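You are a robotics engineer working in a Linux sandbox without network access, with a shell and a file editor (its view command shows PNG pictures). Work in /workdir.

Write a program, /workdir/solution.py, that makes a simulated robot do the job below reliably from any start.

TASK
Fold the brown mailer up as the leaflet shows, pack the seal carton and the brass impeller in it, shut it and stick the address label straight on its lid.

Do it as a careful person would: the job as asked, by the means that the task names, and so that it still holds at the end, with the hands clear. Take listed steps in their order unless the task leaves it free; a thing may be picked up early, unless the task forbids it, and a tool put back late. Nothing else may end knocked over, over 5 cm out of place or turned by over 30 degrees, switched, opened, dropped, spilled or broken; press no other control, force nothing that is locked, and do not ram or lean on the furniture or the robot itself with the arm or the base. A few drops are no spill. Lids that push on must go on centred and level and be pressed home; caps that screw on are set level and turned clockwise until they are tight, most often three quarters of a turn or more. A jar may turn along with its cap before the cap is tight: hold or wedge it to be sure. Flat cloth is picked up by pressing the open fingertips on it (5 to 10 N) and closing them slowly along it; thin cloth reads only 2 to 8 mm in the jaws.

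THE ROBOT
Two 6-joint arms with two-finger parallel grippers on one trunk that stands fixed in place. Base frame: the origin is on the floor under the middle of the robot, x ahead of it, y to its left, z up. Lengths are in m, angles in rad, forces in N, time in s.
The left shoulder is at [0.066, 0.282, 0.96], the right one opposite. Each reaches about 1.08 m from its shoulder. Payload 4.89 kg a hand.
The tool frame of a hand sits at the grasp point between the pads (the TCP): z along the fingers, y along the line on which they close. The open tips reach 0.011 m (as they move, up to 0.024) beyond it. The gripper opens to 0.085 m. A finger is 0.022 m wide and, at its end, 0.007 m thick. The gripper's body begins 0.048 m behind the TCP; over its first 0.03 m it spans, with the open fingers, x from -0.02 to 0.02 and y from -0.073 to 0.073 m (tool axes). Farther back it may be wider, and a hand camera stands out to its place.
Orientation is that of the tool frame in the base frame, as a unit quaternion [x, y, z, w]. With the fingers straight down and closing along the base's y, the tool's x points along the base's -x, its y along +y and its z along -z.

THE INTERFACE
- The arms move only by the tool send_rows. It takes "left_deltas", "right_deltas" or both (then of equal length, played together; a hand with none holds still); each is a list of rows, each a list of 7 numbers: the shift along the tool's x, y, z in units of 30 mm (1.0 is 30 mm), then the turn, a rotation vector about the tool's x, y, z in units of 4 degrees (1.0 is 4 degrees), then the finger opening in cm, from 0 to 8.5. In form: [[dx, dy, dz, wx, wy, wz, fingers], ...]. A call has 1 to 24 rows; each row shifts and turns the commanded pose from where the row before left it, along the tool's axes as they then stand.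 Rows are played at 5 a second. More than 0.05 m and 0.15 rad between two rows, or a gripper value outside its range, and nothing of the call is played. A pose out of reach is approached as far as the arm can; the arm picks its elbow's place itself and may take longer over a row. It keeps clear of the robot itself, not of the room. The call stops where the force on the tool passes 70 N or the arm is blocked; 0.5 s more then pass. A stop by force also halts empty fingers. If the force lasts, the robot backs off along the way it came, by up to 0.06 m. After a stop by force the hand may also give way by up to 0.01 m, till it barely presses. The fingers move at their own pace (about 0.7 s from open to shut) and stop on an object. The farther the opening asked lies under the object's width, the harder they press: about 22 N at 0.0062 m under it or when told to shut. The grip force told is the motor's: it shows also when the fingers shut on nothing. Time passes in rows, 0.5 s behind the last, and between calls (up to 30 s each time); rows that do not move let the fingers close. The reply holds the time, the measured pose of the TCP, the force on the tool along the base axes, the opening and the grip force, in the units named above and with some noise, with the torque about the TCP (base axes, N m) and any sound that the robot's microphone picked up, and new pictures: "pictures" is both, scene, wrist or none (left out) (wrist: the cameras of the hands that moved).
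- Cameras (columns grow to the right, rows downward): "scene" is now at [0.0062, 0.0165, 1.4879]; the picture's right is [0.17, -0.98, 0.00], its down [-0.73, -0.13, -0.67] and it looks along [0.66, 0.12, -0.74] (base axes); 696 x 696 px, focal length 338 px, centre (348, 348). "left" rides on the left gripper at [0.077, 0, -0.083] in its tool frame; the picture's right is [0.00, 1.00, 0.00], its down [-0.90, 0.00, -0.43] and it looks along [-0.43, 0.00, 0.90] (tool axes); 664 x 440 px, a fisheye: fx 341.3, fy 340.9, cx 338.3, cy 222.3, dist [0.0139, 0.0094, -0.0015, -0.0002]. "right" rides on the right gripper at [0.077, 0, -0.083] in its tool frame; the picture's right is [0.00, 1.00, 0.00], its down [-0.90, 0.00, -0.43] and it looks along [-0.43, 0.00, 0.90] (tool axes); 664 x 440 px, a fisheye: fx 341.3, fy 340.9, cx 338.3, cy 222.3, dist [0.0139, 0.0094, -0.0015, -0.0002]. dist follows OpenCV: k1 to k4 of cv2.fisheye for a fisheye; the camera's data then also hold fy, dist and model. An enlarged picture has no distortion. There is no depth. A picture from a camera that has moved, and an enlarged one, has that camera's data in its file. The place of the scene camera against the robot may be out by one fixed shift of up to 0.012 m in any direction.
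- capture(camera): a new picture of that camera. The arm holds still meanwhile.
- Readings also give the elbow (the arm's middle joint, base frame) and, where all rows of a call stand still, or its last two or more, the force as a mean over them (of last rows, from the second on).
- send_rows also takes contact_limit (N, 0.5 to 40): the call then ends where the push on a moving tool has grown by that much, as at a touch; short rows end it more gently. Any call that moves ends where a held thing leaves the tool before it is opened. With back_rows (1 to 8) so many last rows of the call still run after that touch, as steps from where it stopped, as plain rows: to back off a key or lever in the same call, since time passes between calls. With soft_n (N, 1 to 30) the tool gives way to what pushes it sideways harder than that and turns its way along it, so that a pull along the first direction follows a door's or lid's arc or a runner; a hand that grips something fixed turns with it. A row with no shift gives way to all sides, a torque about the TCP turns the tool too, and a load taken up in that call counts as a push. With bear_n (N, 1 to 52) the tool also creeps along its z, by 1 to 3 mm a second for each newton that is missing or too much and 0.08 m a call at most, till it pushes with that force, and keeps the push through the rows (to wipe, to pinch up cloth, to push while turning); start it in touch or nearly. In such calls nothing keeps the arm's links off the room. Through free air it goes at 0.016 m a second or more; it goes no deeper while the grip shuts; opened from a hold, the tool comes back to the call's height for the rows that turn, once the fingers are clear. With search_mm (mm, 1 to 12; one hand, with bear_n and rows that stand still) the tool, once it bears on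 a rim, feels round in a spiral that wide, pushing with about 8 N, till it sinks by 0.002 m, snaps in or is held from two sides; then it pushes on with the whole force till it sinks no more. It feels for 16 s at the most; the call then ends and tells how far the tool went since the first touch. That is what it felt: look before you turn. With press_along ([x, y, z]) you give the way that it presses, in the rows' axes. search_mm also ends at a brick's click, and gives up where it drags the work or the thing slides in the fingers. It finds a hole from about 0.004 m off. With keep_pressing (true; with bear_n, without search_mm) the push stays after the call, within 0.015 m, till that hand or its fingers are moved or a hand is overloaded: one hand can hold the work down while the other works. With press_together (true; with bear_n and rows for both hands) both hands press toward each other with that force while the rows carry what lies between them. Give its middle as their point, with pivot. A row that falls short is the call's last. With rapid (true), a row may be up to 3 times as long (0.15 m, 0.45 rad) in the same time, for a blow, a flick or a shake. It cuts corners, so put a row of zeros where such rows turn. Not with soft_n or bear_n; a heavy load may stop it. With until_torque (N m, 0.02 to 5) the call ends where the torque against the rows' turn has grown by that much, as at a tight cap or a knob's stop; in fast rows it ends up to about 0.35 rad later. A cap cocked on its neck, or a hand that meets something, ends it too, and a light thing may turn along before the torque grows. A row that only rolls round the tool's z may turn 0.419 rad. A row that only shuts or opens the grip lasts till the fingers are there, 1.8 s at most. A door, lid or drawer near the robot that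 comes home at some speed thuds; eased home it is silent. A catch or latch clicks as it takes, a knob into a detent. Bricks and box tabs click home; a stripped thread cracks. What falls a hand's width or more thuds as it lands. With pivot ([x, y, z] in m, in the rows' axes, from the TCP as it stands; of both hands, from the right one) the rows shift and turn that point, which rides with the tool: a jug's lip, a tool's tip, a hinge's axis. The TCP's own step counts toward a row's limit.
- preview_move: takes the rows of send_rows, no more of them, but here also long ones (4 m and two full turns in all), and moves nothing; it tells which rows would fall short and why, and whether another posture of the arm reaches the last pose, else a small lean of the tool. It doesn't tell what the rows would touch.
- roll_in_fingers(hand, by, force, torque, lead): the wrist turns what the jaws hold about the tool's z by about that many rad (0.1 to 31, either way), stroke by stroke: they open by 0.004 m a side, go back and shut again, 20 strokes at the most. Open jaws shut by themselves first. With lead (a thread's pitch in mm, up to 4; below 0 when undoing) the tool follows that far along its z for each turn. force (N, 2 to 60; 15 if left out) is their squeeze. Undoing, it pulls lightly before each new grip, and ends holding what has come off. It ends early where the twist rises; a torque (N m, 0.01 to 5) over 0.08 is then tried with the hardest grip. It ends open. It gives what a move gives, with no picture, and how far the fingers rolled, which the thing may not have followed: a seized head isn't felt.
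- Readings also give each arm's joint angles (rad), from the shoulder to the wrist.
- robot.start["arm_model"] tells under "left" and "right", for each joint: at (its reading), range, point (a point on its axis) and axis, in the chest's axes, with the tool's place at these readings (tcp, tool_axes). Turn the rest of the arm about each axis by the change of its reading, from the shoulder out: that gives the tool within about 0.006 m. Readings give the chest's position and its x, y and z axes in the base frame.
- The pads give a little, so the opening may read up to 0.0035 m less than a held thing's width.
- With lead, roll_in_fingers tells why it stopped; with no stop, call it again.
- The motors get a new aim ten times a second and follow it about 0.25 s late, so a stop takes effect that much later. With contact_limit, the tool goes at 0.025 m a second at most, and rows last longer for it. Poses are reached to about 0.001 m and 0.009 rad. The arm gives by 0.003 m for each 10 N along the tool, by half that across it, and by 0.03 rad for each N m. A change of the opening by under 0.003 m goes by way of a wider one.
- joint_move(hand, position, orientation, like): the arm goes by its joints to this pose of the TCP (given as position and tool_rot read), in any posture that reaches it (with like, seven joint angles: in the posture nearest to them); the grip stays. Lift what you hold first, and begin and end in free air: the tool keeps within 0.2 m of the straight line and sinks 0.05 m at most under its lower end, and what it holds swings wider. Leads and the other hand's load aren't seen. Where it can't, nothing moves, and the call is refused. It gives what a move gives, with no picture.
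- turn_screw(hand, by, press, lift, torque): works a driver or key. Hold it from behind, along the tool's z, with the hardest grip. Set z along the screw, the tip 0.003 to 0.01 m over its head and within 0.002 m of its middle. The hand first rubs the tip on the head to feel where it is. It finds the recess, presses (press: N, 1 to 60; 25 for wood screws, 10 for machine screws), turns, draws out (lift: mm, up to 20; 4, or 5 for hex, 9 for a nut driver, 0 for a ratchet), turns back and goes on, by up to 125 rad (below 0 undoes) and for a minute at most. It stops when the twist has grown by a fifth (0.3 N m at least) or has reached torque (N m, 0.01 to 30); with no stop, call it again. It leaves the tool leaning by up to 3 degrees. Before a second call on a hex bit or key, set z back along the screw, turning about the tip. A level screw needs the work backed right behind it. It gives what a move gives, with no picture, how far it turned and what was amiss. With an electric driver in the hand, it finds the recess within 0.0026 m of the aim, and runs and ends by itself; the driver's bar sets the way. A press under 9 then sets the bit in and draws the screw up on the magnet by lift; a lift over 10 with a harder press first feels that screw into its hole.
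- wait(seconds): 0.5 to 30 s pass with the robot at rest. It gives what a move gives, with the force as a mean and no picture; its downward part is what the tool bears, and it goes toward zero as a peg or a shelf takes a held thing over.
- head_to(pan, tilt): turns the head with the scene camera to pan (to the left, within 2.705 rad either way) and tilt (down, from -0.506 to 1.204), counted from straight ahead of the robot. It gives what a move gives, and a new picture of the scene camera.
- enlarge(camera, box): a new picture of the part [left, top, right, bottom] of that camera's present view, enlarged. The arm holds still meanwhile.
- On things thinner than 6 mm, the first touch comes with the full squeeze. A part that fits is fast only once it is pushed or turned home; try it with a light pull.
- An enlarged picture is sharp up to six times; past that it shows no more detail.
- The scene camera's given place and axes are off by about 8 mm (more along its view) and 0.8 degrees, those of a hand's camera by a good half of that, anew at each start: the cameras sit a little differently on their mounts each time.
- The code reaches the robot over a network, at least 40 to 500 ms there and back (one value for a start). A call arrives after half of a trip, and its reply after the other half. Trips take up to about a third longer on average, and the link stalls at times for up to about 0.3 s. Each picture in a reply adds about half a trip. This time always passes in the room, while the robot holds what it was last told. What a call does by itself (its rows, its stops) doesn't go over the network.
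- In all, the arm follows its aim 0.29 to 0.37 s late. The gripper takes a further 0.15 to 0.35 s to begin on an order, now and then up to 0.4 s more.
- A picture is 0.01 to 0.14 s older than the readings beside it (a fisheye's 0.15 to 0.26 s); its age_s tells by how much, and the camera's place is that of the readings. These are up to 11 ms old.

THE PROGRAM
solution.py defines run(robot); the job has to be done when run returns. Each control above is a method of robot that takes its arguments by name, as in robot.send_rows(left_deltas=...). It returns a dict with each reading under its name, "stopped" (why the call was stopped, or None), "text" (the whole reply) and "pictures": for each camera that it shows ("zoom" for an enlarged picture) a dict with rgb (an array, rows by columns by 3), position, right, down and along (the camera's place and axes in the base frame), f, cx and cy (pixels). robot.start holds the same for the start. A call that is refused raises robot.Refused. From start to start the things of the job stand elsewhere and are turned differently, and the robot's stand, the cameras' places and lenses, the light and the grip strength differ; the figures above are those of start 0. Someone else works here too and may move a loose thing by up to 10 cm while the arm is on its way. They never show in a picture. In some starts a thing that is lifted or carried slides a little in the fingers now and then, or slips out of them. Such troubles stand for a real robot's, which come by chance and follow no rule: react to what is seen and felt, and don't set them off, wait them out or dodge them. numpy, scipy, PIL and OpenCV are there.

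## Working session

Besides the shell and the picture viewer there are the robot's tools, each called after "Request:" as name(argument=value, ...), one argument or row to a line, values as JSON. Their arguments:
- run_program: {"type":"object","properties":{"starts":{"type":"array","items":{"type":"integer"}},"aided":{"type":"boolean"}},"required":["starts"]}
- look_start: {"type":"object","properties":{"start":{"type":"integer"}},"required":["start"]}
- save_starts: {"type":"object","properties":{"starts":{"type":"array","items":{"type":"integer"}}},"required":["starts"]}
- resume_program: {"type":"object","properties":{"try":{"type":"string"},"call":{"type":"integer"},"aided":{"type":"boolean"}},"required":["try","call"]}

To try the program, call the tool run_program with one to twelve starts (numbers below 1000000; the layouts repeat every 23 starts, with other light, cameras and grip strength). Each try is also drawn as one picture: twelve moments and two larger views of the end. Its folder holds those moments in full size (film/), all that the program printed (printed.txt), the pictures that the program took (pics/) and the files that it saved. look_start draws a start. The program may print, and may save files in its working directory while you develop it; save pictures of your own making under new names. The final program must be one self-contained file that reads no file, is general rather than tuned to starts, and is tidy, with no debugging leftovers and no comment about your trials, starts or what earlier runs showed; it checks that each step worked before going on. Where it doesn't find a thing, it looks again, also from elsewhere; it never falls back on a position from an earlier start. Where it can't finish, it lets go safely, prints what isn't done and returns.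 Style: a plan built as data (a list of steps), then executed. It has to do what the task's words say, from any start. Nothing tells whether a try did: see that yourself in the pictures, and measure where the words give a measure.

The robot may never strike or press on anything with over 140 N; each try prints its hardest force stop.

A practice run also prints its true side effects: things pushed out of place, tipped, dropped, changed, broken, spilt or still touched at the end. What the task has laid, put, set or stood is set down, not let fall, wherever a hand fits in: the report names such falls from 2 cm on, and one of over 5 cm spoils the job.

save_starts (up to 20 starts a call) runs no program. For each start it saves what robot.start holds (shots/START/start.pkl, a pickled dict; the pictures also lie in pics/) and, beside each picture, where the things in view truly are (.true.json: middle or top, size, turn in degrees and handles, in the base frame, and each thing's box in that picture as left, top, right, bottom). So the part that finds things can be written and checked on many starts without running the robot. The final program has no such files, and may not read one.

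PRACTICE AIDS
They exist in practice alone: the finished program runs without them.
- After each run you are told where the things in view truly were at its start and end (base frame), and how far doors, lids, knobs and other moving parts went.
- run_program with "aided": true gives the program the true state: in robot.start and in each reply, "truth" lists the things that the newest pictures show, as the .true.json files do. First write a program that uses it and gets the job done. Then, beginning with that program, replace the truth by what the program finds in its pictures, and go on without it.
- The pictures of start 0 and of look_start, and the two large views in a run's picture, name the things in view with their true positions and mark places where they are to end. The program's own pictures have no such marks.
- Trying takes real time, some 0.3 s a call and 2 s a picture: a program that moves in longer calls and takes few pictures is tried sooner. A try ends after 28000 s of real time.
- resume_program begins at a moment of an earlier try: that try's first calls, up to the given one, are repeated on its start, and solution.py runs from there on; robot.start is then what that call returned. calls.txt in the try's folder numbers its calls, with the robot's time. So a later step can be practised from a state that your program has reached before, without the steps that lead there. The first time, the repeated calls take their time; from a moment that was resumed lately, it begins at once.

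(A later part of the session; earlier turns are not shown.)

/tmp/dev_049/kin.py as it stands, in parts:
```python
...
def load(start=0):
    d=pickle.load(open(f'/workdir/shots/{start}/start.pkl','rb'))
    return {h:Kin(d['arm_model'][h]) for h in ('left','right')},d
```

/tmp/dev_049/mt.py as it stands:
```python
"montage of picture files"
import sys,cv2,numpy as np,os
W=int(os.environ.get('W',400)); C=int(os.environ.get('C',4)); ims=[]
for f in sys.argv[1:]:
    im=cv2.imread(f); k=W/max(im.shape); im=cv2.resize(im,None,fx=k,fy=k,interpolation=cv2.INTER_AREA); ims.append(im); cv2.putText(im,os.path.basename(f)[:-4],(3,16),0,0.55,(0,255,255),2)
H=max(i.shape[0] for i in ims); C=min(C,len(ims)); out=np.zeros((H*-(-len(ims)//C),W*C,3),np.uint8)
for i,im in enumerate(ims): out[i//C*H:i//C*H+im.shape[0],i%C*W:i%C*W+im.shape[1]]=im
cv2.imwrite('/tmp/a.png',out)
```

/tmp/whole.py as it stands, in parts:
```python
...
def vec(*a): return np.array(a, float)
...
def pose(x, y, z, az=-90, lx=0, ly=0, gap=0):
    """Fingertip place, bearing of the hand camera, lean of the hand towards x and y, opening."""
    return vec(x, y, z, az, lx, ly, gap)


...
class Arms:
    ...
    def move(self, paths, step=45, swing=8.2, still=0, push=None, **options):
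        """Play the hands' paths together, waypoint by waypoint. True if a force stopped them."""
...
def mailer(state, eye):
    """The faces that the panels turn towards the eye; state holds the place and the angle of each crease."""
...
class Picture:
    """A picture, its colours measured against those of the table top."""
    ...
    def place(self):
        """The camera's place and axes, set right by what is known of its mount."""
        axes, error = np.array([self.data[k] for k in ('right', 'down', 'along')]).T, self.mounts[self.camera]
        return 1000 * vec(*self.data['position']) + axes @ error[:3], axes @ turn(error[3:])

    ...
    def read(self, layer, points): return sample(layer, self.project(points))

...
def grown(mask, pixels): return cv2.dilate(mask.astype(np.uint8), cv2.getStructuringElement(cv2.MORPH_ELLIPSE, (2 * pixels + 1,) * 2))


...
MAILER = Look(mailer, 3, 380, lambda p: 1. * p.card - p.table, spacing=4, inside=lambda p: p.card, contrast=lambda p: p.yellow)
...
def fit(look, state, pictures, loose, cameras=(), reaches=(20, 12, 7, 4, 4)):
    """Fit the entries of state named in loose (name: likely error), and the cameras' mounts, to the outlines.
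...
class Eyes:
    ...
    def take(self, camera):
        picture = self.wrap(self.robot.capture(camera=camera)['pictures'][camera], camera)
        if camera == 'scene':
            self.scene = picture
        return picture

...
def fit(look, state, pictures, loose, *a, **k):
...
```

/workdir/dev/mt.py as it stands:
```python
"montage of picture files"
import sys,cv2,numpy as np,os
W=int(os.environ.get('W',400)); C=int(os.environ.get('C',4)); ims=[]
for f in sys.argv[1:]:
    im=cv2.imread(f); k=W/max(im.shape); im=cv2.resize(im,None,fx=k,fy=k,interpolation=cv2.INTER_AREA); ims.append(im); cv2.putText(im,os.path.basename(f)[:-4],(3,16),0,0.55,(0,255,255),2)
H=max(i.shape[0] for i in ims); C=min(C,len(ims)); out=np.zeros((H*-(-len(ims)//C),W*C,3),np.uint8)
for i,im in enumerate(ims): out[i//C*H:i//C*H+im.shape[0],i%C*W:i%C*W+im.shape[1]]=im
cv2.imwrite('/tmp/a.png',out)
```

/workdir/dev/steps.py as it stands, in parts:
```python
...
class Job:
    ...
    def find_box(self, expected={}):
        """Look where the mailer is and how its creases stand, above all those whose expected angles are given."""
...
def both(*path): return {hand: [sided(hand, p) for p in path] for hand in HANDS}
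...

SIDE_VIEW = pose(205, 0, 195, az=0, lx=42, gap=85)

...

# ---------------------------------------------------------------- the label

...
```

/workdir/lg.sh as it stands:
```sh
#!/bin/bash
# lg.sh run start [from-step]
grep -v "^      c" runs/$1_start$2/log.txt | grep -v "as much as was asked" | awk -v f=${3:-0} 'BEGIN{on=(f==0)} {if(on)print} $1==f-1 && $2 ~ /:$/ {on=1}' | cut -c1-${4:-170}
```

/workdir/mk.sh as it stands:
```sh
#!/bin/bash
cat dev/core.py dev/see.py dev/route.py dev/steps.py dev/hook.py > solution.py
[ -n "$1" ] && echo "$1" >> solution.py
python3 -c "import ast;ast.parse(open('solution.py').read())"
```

View /tmp/a.png

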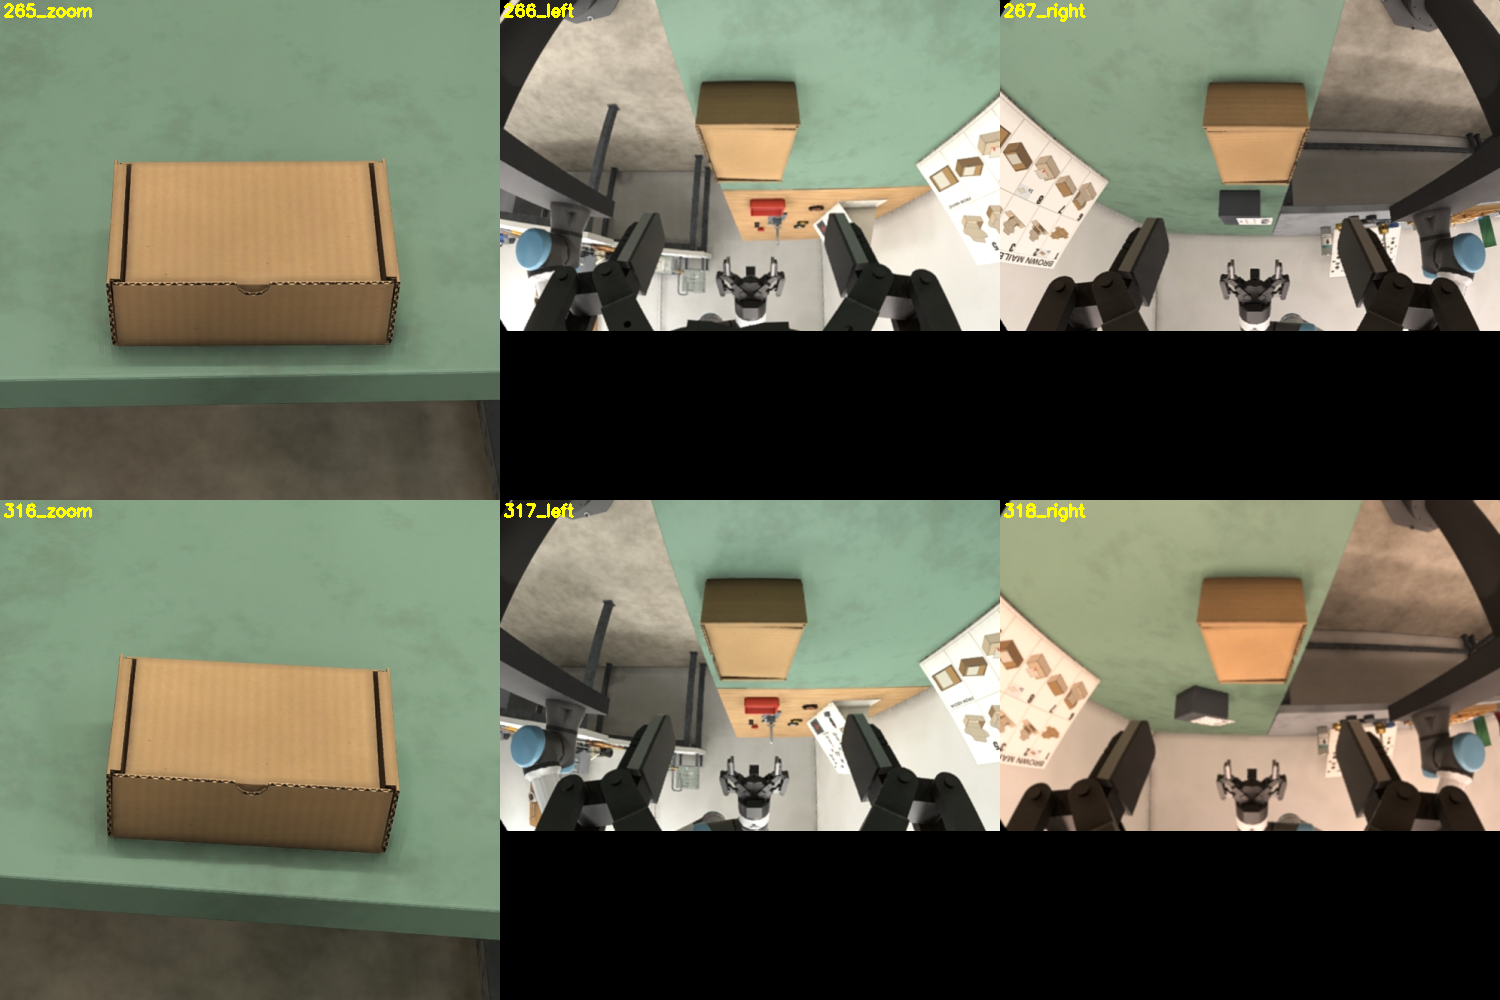

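```bash
cd /workdir && grep -n "SIDE_VIEW =" /tmp/dev_049/steps.py; ./lg.sh 049 0 20 | tail -14;  ./lg.sh 049 6 20 | tail -22; W=660 C=2 python3 dev/mt.py $(ls runs/049_start0/pics/*.png | tail -2) $(ls runs/049_start6/pics/*.png | tail -3 | head -2)
```

```text
528:SIDE_VIEW = pose(215, -10, 140, az=0, lx=48, gap=85)
    fit c199 q0.88 true-est(-1.4 -0.8 z1.0 yaw -0.2 tilt 0) Ba 91/85 Li 121/91 Tu 90/88
    fit c201 q0.73 true-est(-0.4 0.2 z1.0 yaw 0.1 tilt 0) Li 86/91
20 shut_lid: False c201 t423 Ba=85 LW=94
    fit c214 q0.86 true-est(-1.4 -0.8 z1.0 yaw -0.1 tilt 0) Ba 91/91 Li 121/91 Tu 90/88
    fit c216 q0.72 true-est(-0.5 0.2 z1.0 yaw 0.4 tilt 0) Li 86/91
20 shut_lid: False c216 t450 LW=94
    fit c229 q0.87 true-est(-1.3 -0.9 z1.0 yaw -0.0 tilt 0) Ba 91/91 Li 121/91 Tu 90/88
    fit c231 q0.71 true-est(-0.6 0.2 z1.0 yaw 0.5 tilt 0) Li 86/91
20 shut_lid: False c231 t478 LW=94
    c180 !! stopped in row 9 (right hand): the held thing left the tool; the commanded pose is now the measured one
    fit c190 q0.96 true-est(-0.2 -1.7 z1.0 yaw -0.4 tilt 0) Ba 91/84 Li 49/91 Tu 98/88
    fit c192 q0.77 true-est(-0.9 0.8 z1.0 yaw -0.5 tilt 0) Li 86/91
20 shut_lid: True c192 t413 Ba=84 RW=95 RT=86 RI=94
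    label fit q0.99 [932.8 448.4 -24.5] ([0.933, 0.448, 0.815], -114.0, 0, [0.814, 0.816])
    find c194 label True [932.8 448.4 -24.5] true [ 933.  448. -114.]
    label fit q0.99 [932.3 448.6 -24.7] ([0.933, 0.448, 0.815], -114.0, 0, [0.814, 0.816])
    find c196 label True [932.3 448.6 -24.7] true [ 933.  448. -114.]
    held label q1.00 {'beside': np.float64(34.3), 'beyond': np.float64(32.1), 'askew': np.float64(-0.4), 'swing': np.float64(-0.3)}
21 peel_label: True c215 t450 RW=95 RT=86 RI=94
    fit c216 q0.94 true-est(-0.2 -1.7 z1.0 yaw -0.4 tilt 0) Ba 92/91 Li 86/91
22 lay_label: True c226 t474 RW=95 RT=86 RI=94
    fit c247 q0.95 true-est(0.4 -1.3 z1.0 yaw 0.2 tilt 0) Ba 91/90 Li 90/93 Tu 90/87
    fit c249 q0.68 true-est(0.0 -1.7 z1.0 yaw -1.4 tilt 0) Li 87/93
    label fit q1.00 [740.4  36.3   1.1] ([0.743, 0.036, 0.804], -89.0, 2, [0.802, 0.806])
23 press_label: True c250 t504 Tu=87 RW=95 RT=86 RI=94
24 clear_hands: True c251 t511 Tu=87 RW=95 RT=86 RI=94
```

View /tmp/a.png

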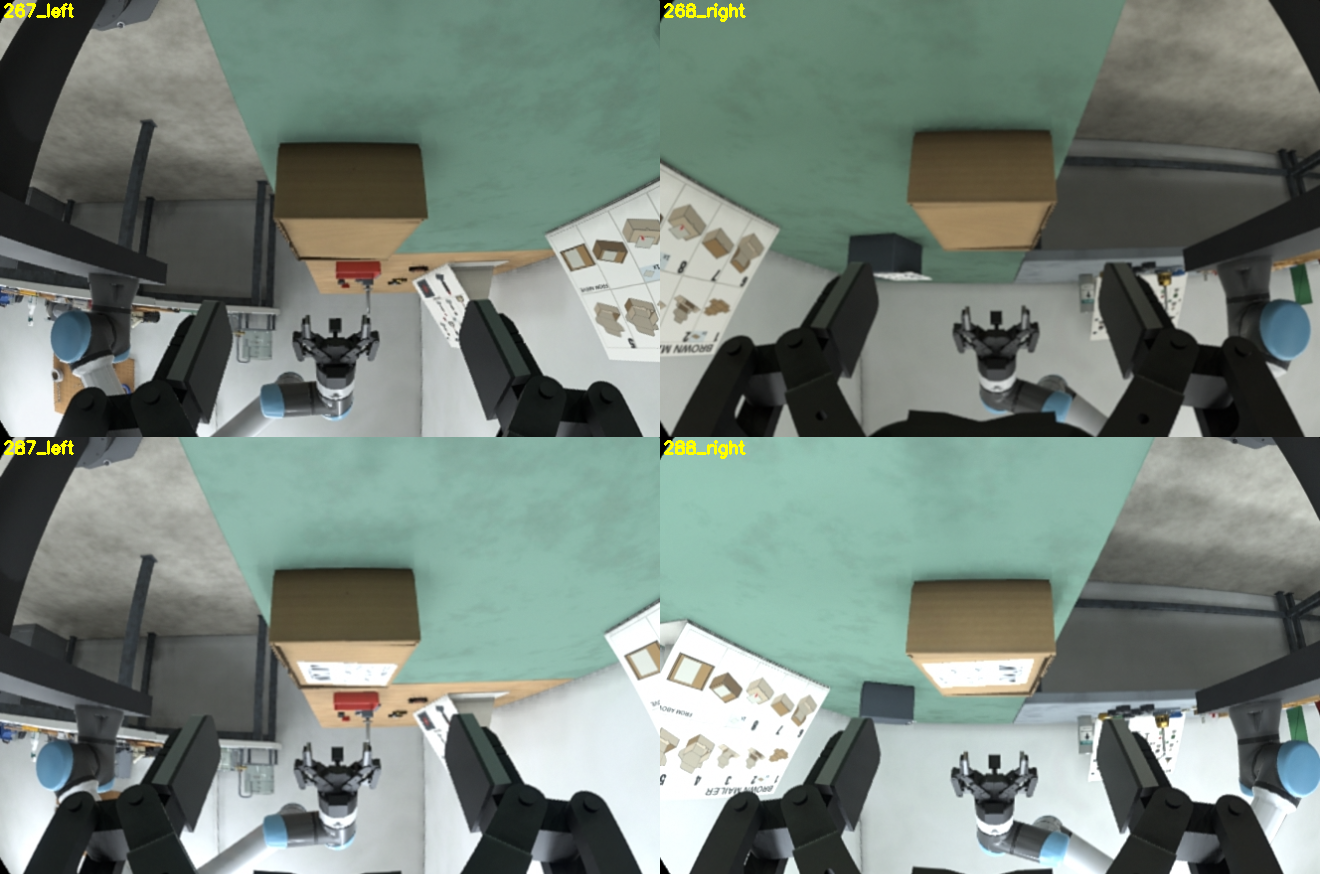

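```bash
cd /workdir && python3 - <<'E'
import re
s=open('dev/steps.py').read()
a=s.index("SIDE_VIEW = pose(205"); b=s.index("# ---------------------------------------------------------------- the label")
s=s[:a]+'''SIDE_VIEW = pose(215, -10, 140, az=0, lx=48, gap=85)


def is_shut(job):
    """Look across the top of the mailer: no card may show where an open lid would be."""
    def outline(lid): return view.outline(mailer({**box, 'lid': lid}, view.place()[0]))

    job.arms.move(both(SIDE_VIEW), still=2)
    job.box['back'] = 90
    job.find_box({'lid': 90, 'tuck': 88})
    view = job.eyes.take('right')
    box = fit(MAILER, {**job.box, 'lid': 90}, [view], {'x': 2, 'y': 2, 'yaw': 1})[1]
    job.box['lid'] = next((lid for lid in (0, 20, 45, 65, 78) if view.warm[outline(lid) > grown(outline(90), 1)].mean() > 0.5), 90)
    return job.box['lid'] == 90


'''+s[b:]
open('dev/steps.py','w').write(s)
E
cat > dev/th2.py <<'E'
exec(open('/workdir/dev/off.py').read())
for d,n in (('049_start0','268_right'),('049_start6','288_right'),('050_start3','318_right')):
    d='/workdir/runs/'+d
    S=eval(open(d+'/states.txt').read().strip().split('\n')[-1])[3]
    j=json.load(open(f'{d}/pics/{n}.json')); j['rgb']=cv2.imread(f'{d}/pics/{n}.png')[:,:,::-1]
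    view=Picture(j,'right',{k:vec(*v) for k,v in S['mounts'].items()},{k:vec(*v) for k,v in S['colours'].items()})
    q,box=fit(MAILER,{**S['box'],'lid':90},[view],{'x':2,'y':2,'yaw':1})
    def outline(lid): return view.outline(mailer({**box, 'lid': lid}, view.place()[0]))
    print(q,[(lid,int((outline(lid)>grown(outline(90),1)).sum()),round(float(view.warm[outline(lid)>grown(outline(90),1)].mean()),2)) for lid in (0,20,45,65,78,82)], view.warm[outline(90)>0].mean())
E
python3 dev/th2.py; for s in 3 13 15 11; do echo == $s; ./lg.sh 050 $s 0 150 | grep -v "label fit" | head -42; done
```

```text
0.8429752066115702 [(0, 7099, 0.0), (20, 5032, 0.0), (45, 2368, 0.0), (65, 1829, 0.0), (78, 750, 0.11), (82, 390, 0.18)] 0.9638642170580363
0.9529914529914529 [(0, 7247, 0.0), (20, 5437, 0.0), (45, 2672, 0.0), (65, 1942, 0.0), (78, 791, 0.1), (82, 423, 0.17)] 0.7937589894315552
0.8821138211382114 [(0, 7138, 0.0), (20, 3958, 0.0), (45, 3077, 0.0), (65, 1481, 0.0), (78, 587, 0.03), (82, 272, 0.04)] 0.9675848169297951
== 3
    fit c13 q0.96 true-est(-0.7 0.5 z1.0 yaw -0.4 tilt 0)
    find c13 label True [807.9 378.  -38.7] true [ 806.  379. -129.]
    find c13 carton True [ 847. -250.  -84.] true [ 847. -250.   97.]
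    find c13 impeller True [ 934. -303.    0.] true [ 933. -304.  -60.]
0 survey: True c13 t15
    find c16 carton True [ 846. -252.  -84.] true [ 847. -250.   97.]
    find c22 carton True [ 899. -197.  -86.] true [ 901. -196.   94.]
1 make_room: False c23 t45
    find c25 carton True [ 900. -197.  -86.] true [ 901. -196.   94.]
    find c34 carton True [ 678.8 -321.7  -86. ] true [ 680. -320.   94.]
1 make_room: True c35 t70
    find c37 impeller True [ 932. -303.    0.] true [ 933. -304.  -60.]
    find c46 impeller True [ 775.9 -320.3    0. ] true [ 777. -320.  -61.]
2 make_room: True c47 t94
    fit c49 q0.99 true-est(-0.7 0.5 z1.0 yaw -0.4 tilt 0)
    fit c54 q1.00 true-est(-0.9 -0.1 z2.0 yaw 0.3 tilt 0)
3 slide_blank: False c54 t112
    fit c56 q0.99 true-est(-0.9 -0.2 z2.0 yaw 0.2 tilt 0)
    fit c62 q0.99 true-est(0.3 -1.1 z2.0 yaw -0.2 tilt 0)
3 slide_blank: False c62 t133
    fit c64 q0.99 true-est(0.3 -1.3 z2.0 yaw -0.2 tilt 0)
    fit c69 q1.00 true-est(-0.0 -2.2 z2.0 yaw 0.1 tilt 0)
3 slide_blank: True c69 t146
    fit c71 q0.99 true-est(-0.2 -2.2 z2.0 yaw 0.1 tilt 0)
    fit c85 q1.00 true-est(0.4 -1.4 z1.0 yaw -0.0 tilt 0) Ba 81/83 Li 2/1
4 raise_back: True c85 t196 Ba=83
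    fit c91 q0.99 true-est(0.8 -1.2 z1.0 yaw 0.3 tilt 0) Ba 80/82 Li 1/1 Fr 54/76
5 raise_front: True c91 t216 Fr=76 Ba=82
    fit c97 q0.99 true-est(1.4 -2.7 z2.0 yaw 0.2 tilt 0) Ba 78/79 Li 2/1
6 hold_front: True c97 t230 Fr=90 Ba=79
    fit c105 q1.00 true-est(0.4 -2.8 z2.0 yaw 0.1 tilt 0) Ba 71/72 Li 0/0 LFE 90/86 LBE 77/80
7 fold_ears: True c105 t253 Fr=90 Ba=72 LFE=86 LBE=80
    fit c111 q0.99 true-est(1.0 -2.8 z2.0 yaw 0.2 tilt 0) Ba 73/74 Li 0/0
8 hold_front: True c111 t269 Fr=90 Ba=74 LFE=86 LBE=79
    fit c119 q0.99 true-est(0.5 -3.1 z2.0 yaw 0.3 tilt 0) Ba 71/72 Li -1/0 RFE 90/88 RBE 77/80
9 fold_ears: True c119 t292 Fr=90 Ba=72 LFE=86 LBE=79 RFE=88 RBE=80
    fit c123 q0.99 true-est(0.4 -3.1 z2.0 yaw 0.3 tilt 0) Ba 80/80 Li 0/1
10 right_back_wall: True c123 t305 Fr=90 Ba=80 LFE=86 LBE=79 RFE=88 RBE=80
    c133 !! heard: click, click
    fit c137 q0.94 true-est(0.1 -3.4 z2.0 yaw 0.2 tilt 0) Ba 85/84 Li -1/0 RO 90/90
11 roll_side: True c137 t340 Fr=90 Ba=84 LFE=86 LBE=79 RFE=90 RBE=89 RO=90 RT=88 RI=91
    fit c143 q0.98 true-est(0.9 -3.3 z2.0 yaw -0.2 tilt 0) Ba 83/84 Li 0/0
== 13
    fit c13 q0.98 true-est(0.5 -0.4 z1.0 yaw -0.4 tilt 0)
    find c13 label True [897.  435.6  22. ] true [898. 437. -68.]
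    find c13 carton True [ 842. -195.  -32.] true [ 842. -196.  149.]
    find c13 impeller True [948. -95.   0.] true [948. -96. 114.]
0 survey: True c13 t17
1 make_room: True c13 t17
    find c15 impeller True [948. -96.   0.] true [948. -96. 114.]
    find c24 impeller True [ 726.2 -224.7    0. ] true [ 726. -226.  114.]
2 make_room: True c25 t52
    fit c27 q0.99 true-est(0.5 -0.4 z1.0 yaw -0.4 tilt 0)
    fit c32 q0.99 true-est(0.6 -0.9 z2.0 yaw 0.0 tilt 0)
3 slide_blank: False c32 t77
    fit c34 q0.98 true-est(0.3 -0.9 z2.0 yaw 0.0 tilt 0)
    fit c40 q0.99 true-est(-0.7 0.2 z1.0 yaw -0.3 tilt 0)
3 slide_blank: False c40 t110
    fit c42 q0.99 true-est(-0.6 0.1 z1.0 yaw -0.2 tilt 0)
    fit c47 q1.00 true-est(-1.0 -1.2 z2.0 yaw -0.3 tilt 0)
3 slide_blank: True c47 t126
    fit c49 q1.00 true-est(-1.0 -1.1 z2.0 yaw -0.3 tilt 0)
    fit c63 q0.99 true-est(-0.6 -0.5 z1.0 yaw 0.2 tilt 0) Ba 83/84 Li 1/0
4 raise_back: True c63 t178 Ba=84 LBE=-7 RBE=-7
    fit c69 q0.99 true-est(-0.3 -0.8 z1.0 yaw -0.4 tilt 0) Ba 82/83 Li 1/0 Fr 51/75
5 raise_front: True c69 t199 Fr=75 Ba=83 LBE=-7 RBE=-7
    fit c75 q0.99 true-est(-0.2 -2.2 z2.0 yaw 0.4 tilt 0) Ba 80/81 Li 1/0
6 hold_front: True c75 t213 Fr=90 Ba=81 LBE=-7 RBE=-7
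    fit c83 q1.00 true-est(-0.5 -1.9 z2.0 yaw 0.3 tilt 0) Ba 74/74 Li 1/0 LFE 90/90 LBE 76/78
7 fold_ears: True c83 t238 Fr=90 Ba=74 LFE=90 LBE=78 RBE=-7
    fit c89 q1.00 true-est(-0.5 -2.0 z2.0 yaw 0.4 tilt 0) Ba 75/75 Li 0/0
8 hold_front: True c89 t255 Fr=90 Ba=75 LFE=90 LBE=78 RBE=-7
    fit c97 q1.00 true-est(-0.9 -1.4 z2.0 yaw 0.5 tilt 0) Ba 74/74 Li 1/0 RFE 90/88 RBE 78/80
9 fold_ears: True c97 t279 Fr=90 Ba=74 LFE=90 LBE=78 RFE=88 RBE=80
    fit c101 q1.00 true-est(-0.9 -2.2 z2.0 yaw 0.5 tilt 0) Ba 81/81 Li 1/1
10 right_back_wall: True c101 t293 Fr=90 Ba=81 LFE=90 LBE=78 RFE=88 RBE=80
    c109 !! heard: click, click
    fit c112 q0.97 true-est(-1.4 -2.3 z2.0 yaw 0.3 tilt 0) Ba 84/84 Li -1/1 RO 89/90
11 roll_side: True c112 t322 Fr=90 Ba=84 LFE=90 LBE=78 RFE=90 RBE=89 RO=90 RT=86 RI=94
    fit c118 q0.98 true-est(-1.2 -2.6 z2.0 yaw 0.1 tilt 0) Ba 84/84 Li 0/1
12 hold_front: True c118 t338 Fr=90 Ba=84 LFE=90 LBE=78 RFE=90 RBE=90 RO=90 RT=86 RI=94
    c125 !! heard: click, click
    fit c129 q0.91 true-est(-0.9 -2.7 z2.0 yaw 0.2 tilt 0) Ba 85/85 Li 0/0 LO 89/90
13 roll_side: True c129 t367 Fr=90 Ba=85 LFE=90 LBE=89 LO=90 LT=92 LI=87 RFE=90 RBE=90 RO=90 RT=86 RI=94
    fit c133 q0.96 true-est(-0.7 -2.0 z1.0 yaw 0.3 tilt 0) Ba 85/85 Li -0/0
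== 15
    fit c13 q0.91 true-est(1.2 -0.4 z1.0 yaw 0.4 tilt 0)
    find c13 label True [882.3 375.8 -17.6] true [ 881.  377. -108.]
    find c13 carton True [ 655. -311.  -39.] true [ 655. -312.  140.]
    find c13 impeller True [ 824. -301.    0.] true [ 822. -300.  -78.]
0 survey: True c13 t16
1 make_room: True c13 t16
2 make_room: True c13 t16
    fit c15 q0.99 true-est(1.3 -0.3 z1.0 yaw 0.4 tilt 0)
    fit c20 q0.99 true-est(1.5 -1.7 z2.0 yaw 0.1 tilt 0)
3 slide_blank: False c20 t47
    fit c22 q0.98 true-est(1.6 -1.9 z2.0 yaw 0.1 tilt 0)
    fit c28 q0.99 true-est(-1.1 -2.3 z1.0 yaw 0.0 tilt 0)
3 slide_blank: False c28 t68
    fit c30 q0.99 true-est(-1.2 -2.2 z1.0 yaw 0.0 tilt 0)
    fit c35 q1.00 true-est(-0.7 -2.0 z2.0 yaw 0.6 tilt 0)
3 slide_blank: True c35 t83
    fit c37 q0.99 true-est(-0.7 -1.8 z2.0 yaw 0.6 tilt 0)
    fit c51 q1.00 true-est(-0.9 -2.3 z1.0 yaw 0.7 tilt 0) Ba 81/83 Li 2/1
4 raise_back: True c51 t134 Ba=83
    fit c57 q1.00 true-est(-1.4 -2.1 z1.0 yaw -0.1 tilt 0) Ba 81/82 Li 2/1 Fr 53/75
5 raise_front: True c57 t156 Fr=75 Ba=82
    fit c63 q0.99 true-est(-0.7 -2.8 z2.0 yaw 0.7 tilt 0) Ba 78/79 Li 2/1
6 hold_front: True c63 t171 Fr=90 Ba=79
    fit c71 q1.00 true-est(-0.7 -2.6 z2.0 yaw -0.0 tilt 1) Ba 69/69 Li -0/0 LFE 90/84 LBE 78/80
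7 fold_ears: True c71 t195 Fr=90 Ba=69 LFE=84 LBE=80
    fit c77 q1.00 true-est(-1.1 -3.4 z2.0 yaw 0.1 tilt 0) Ba 70/71 Li 1/0
8 hold_front: True c77 t212 Fr=90 Ba=71 LFE=84 LBE=80
    fit c85 q1.00 true-est(-1.1 -3.3 z1.0 yaw 0.1 tilt 0) Ba 71/72 Li 1/0 RFE 90/85 RBE 77/79
9 fold_ears: True c85 t236 Fr=90 Ba=72 LFE=84 LBE=80 RFE=85 RBE=79
    fit c89 q1.00 true-est(-1.6 -3.4 z2.0 yaw 0.1 tilt 0) Ba 80/80 Li 1/1
10 right_back_wall: True c89 t250 Fr=90 Ba=80 LFE=84 LBE=80 RFE=85 RBE=79
    c99 !! heard: click, click
    fit c103 q0.93 true-est(-2.0 -3.1 z2.0 yaw 0.1 tilt 0) Ba 84/84 Li -1/0 RO 89/89
11 roll_side: True c103 t286 Fr=90 Ba=84 LFE=84 LBE=80 RFE=90 RBE=89 RO=89 RT=88 RI=91
    fit c109 q0.94 true-est(-1.6 -3.9 z2.0 yaw -0.2 tilt 0) Ba 84/84 Li 0/0
12 hold_front: True c109 t302 Fr=90 Ba=84 LFE=84 LBE=80 RFE=90 RBE=89 RO=90 RT=88 RI=91
    c114 !! stopped in row 7 (left hand): the held thing left the tool; the commanded pose is now the measured one
    c118 !! heard: click, click
    fit c123 q0.95 true-est(-1.3 -3.1 z2.0 yaw 0.2 tilt 0) Ba 85/85 Li -0/0 LO 89/90
13 roll_side: True c123 t334 Fr=90 Ba=85 LFE=90 LBE=89 LO=90 LT=92 LI=87 RFE=90 RBE=90 RO=90 RT=88 RI=91
    fit c127 q0.93 true-est(-1.8 -3.5 z1.0 yaw 0.2 tilt 0) Ba 85/85 Li -1/0
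14 push_inland: True c127 t344 Ba=85
== 11
    fit c13 q0.98 true-est(0.2 0.2 z1.0 yaw -0.1 tilt 0)
    find c13 label True [821.9 490.2  -4.8] true [823. 490. -95.]
    find c13 carton True [ 802. -184.   26.] true [ 802. -185.   27.]
    find c13 impeller True [662. -92.   0.] true [660. -90. 131.]
0 survey: True c13 t12
1 make_room: True c13 t12
    find c15 impeller True [660. -89.   0.] true [660. -90. 131.]
    find c21 impeller True [ 661. -188.    0.] true [ 660. -190.  135.]
2 make_room: True c22 t36
    fit c24 q0.99 true-est(0.0 0.0 z1.0 yaw -0.1 tilt 0)
    fit c29 q0.99 true-est(0.7 -0.5 z2.0 yaw 0.2 tilt 0)
3 slide_blank: False c29 t49
    fit c31 q0.98 true-est(0.9 -0.5 z2.0 yaw 0.2 tilt 0)
    fit c36 q0.99 true-est(0.3 -0.0 z1.0 yaw -0.1 tilt 0)
3 slide_blank: True c36 t60
    fit c38 q1.00 true-est(0.1 -0.3 z1.0 yaw -0.1 tilt 0)
    fit c52 q0.99 true-est(0.4 0.6 z1.0 yaw 0.3 tilt 0) Ba 83/84 Li -0/0
4 raise_back: True c52 t104 Ba=84 LBE=-8 RBE=-8
    fit c58 q0.99 true-est(1.0 0.0 z1.0 yaw -0.3 tilt 0) Ba 83/83 Li -0/0 Fr 52/74
5 raise_front: True c58 t122 Fr=74 Ba=83 LBE=-8 RBE=-8
    fit c64 q0.98 true-est(0.4 -0.7 z2.0 yaw -0.5 tilt 0) Ba 79/80 Li -1/0
6 hold_front: True c64 t134 Fr=90 Ba=80 LBE=-8 RBE=-8
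    fit c72 q0.99 true-est(0.7 -0.4 z2.0 yaw -0.6 tilt 0) Ba 71/71 Li -1/0 LFE 90/87 LBE 76/78
7 fold_ears: True c72 t154 Fr=90 Ba=71 LFE=87 LBE=78 RBE=-8
    fit c78 q0.98 true-est(0.2 -0.8 z1.0 yaw -0.5 tilt 0) Ba 72/73 Li -0/0
8 hold_front: True c78 t169 Fr=90 Ba=73 LFE=87 LBE=78 RBE=-8
    fit c86 q0.99 true-est(0.1 -0.7 z1.0 yaw -0.4 tilt 0) Ba 72/73 Li -0/0 RFE 90/85 RBE 77/79
9 fold_ears: True c86 t191 Fr=90 Ba=73 LFE=87 LBE=78 RFE=85 RBE=79
    fit c90 q0.99 true-est(0.1 -0.6 z1.0 yaw -0.5 tilt 0) Ba 81/82 Li 0/1
10 right_back_wall: True c90 t204 Fr=90 Ba=82 LFE=87 LBE=78 RFE=85 RBE=79
    c100 !! heard: click, click
    fit c104 q0.92 true-est(0.1 -0.7 z2.0 yaw -0.5 tilt 0) Ba 84/84 Li -0/0 RO 89/90
11 roll_side: True c104 t235 Fr=90 Ba=84 LFE=87 LBE=78 RFE=90 RBE=89 RO=90 RT=88 RI=92
    fit c110 q0.98 true-est(1.2 -1.4 z2.0 yaw 0.4 tilt 0) Ba 83/84 Li 0/0
12 hold_front: True c110 t248 Fr=90 Ba=84 LFE=87 LBE=78 RFE=90 RBE=90 RO=90 RT=88 RI=92
    c118 !! heard: click, click
    fit c123 q0.97 true-est(2.6 -0.7 z2.0 yaw 0.6 tilt 0) Ba 84/85 Li -0/0 LO 90/90
13 roll_side: True c123 t275 Fr=90 Ba=85 LFE=90 LBE=89 LO=90 LT=91 LI=88 RFE=90 RBE=90 RO=90 RT=87 RI=92
    fit c127 q0.96 true-est(2.6 -0.5 z1.0 yaw 0.7 tilt 0) Ba 85/85 Li -1/0
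14 push_inland: True c127 t283 Ba=85
    find c129 carton True [ 802. -184.   26.] true [ 802. -185.   27.]
    fit c135 q0.96 true-est(2.6 -0.6 z1.0 yaw 0.7 tilt 0) Ba 85/85 Li -1/0
```

```bash
cd /workdir && ./mk.sh
```

```text
(no output)
```

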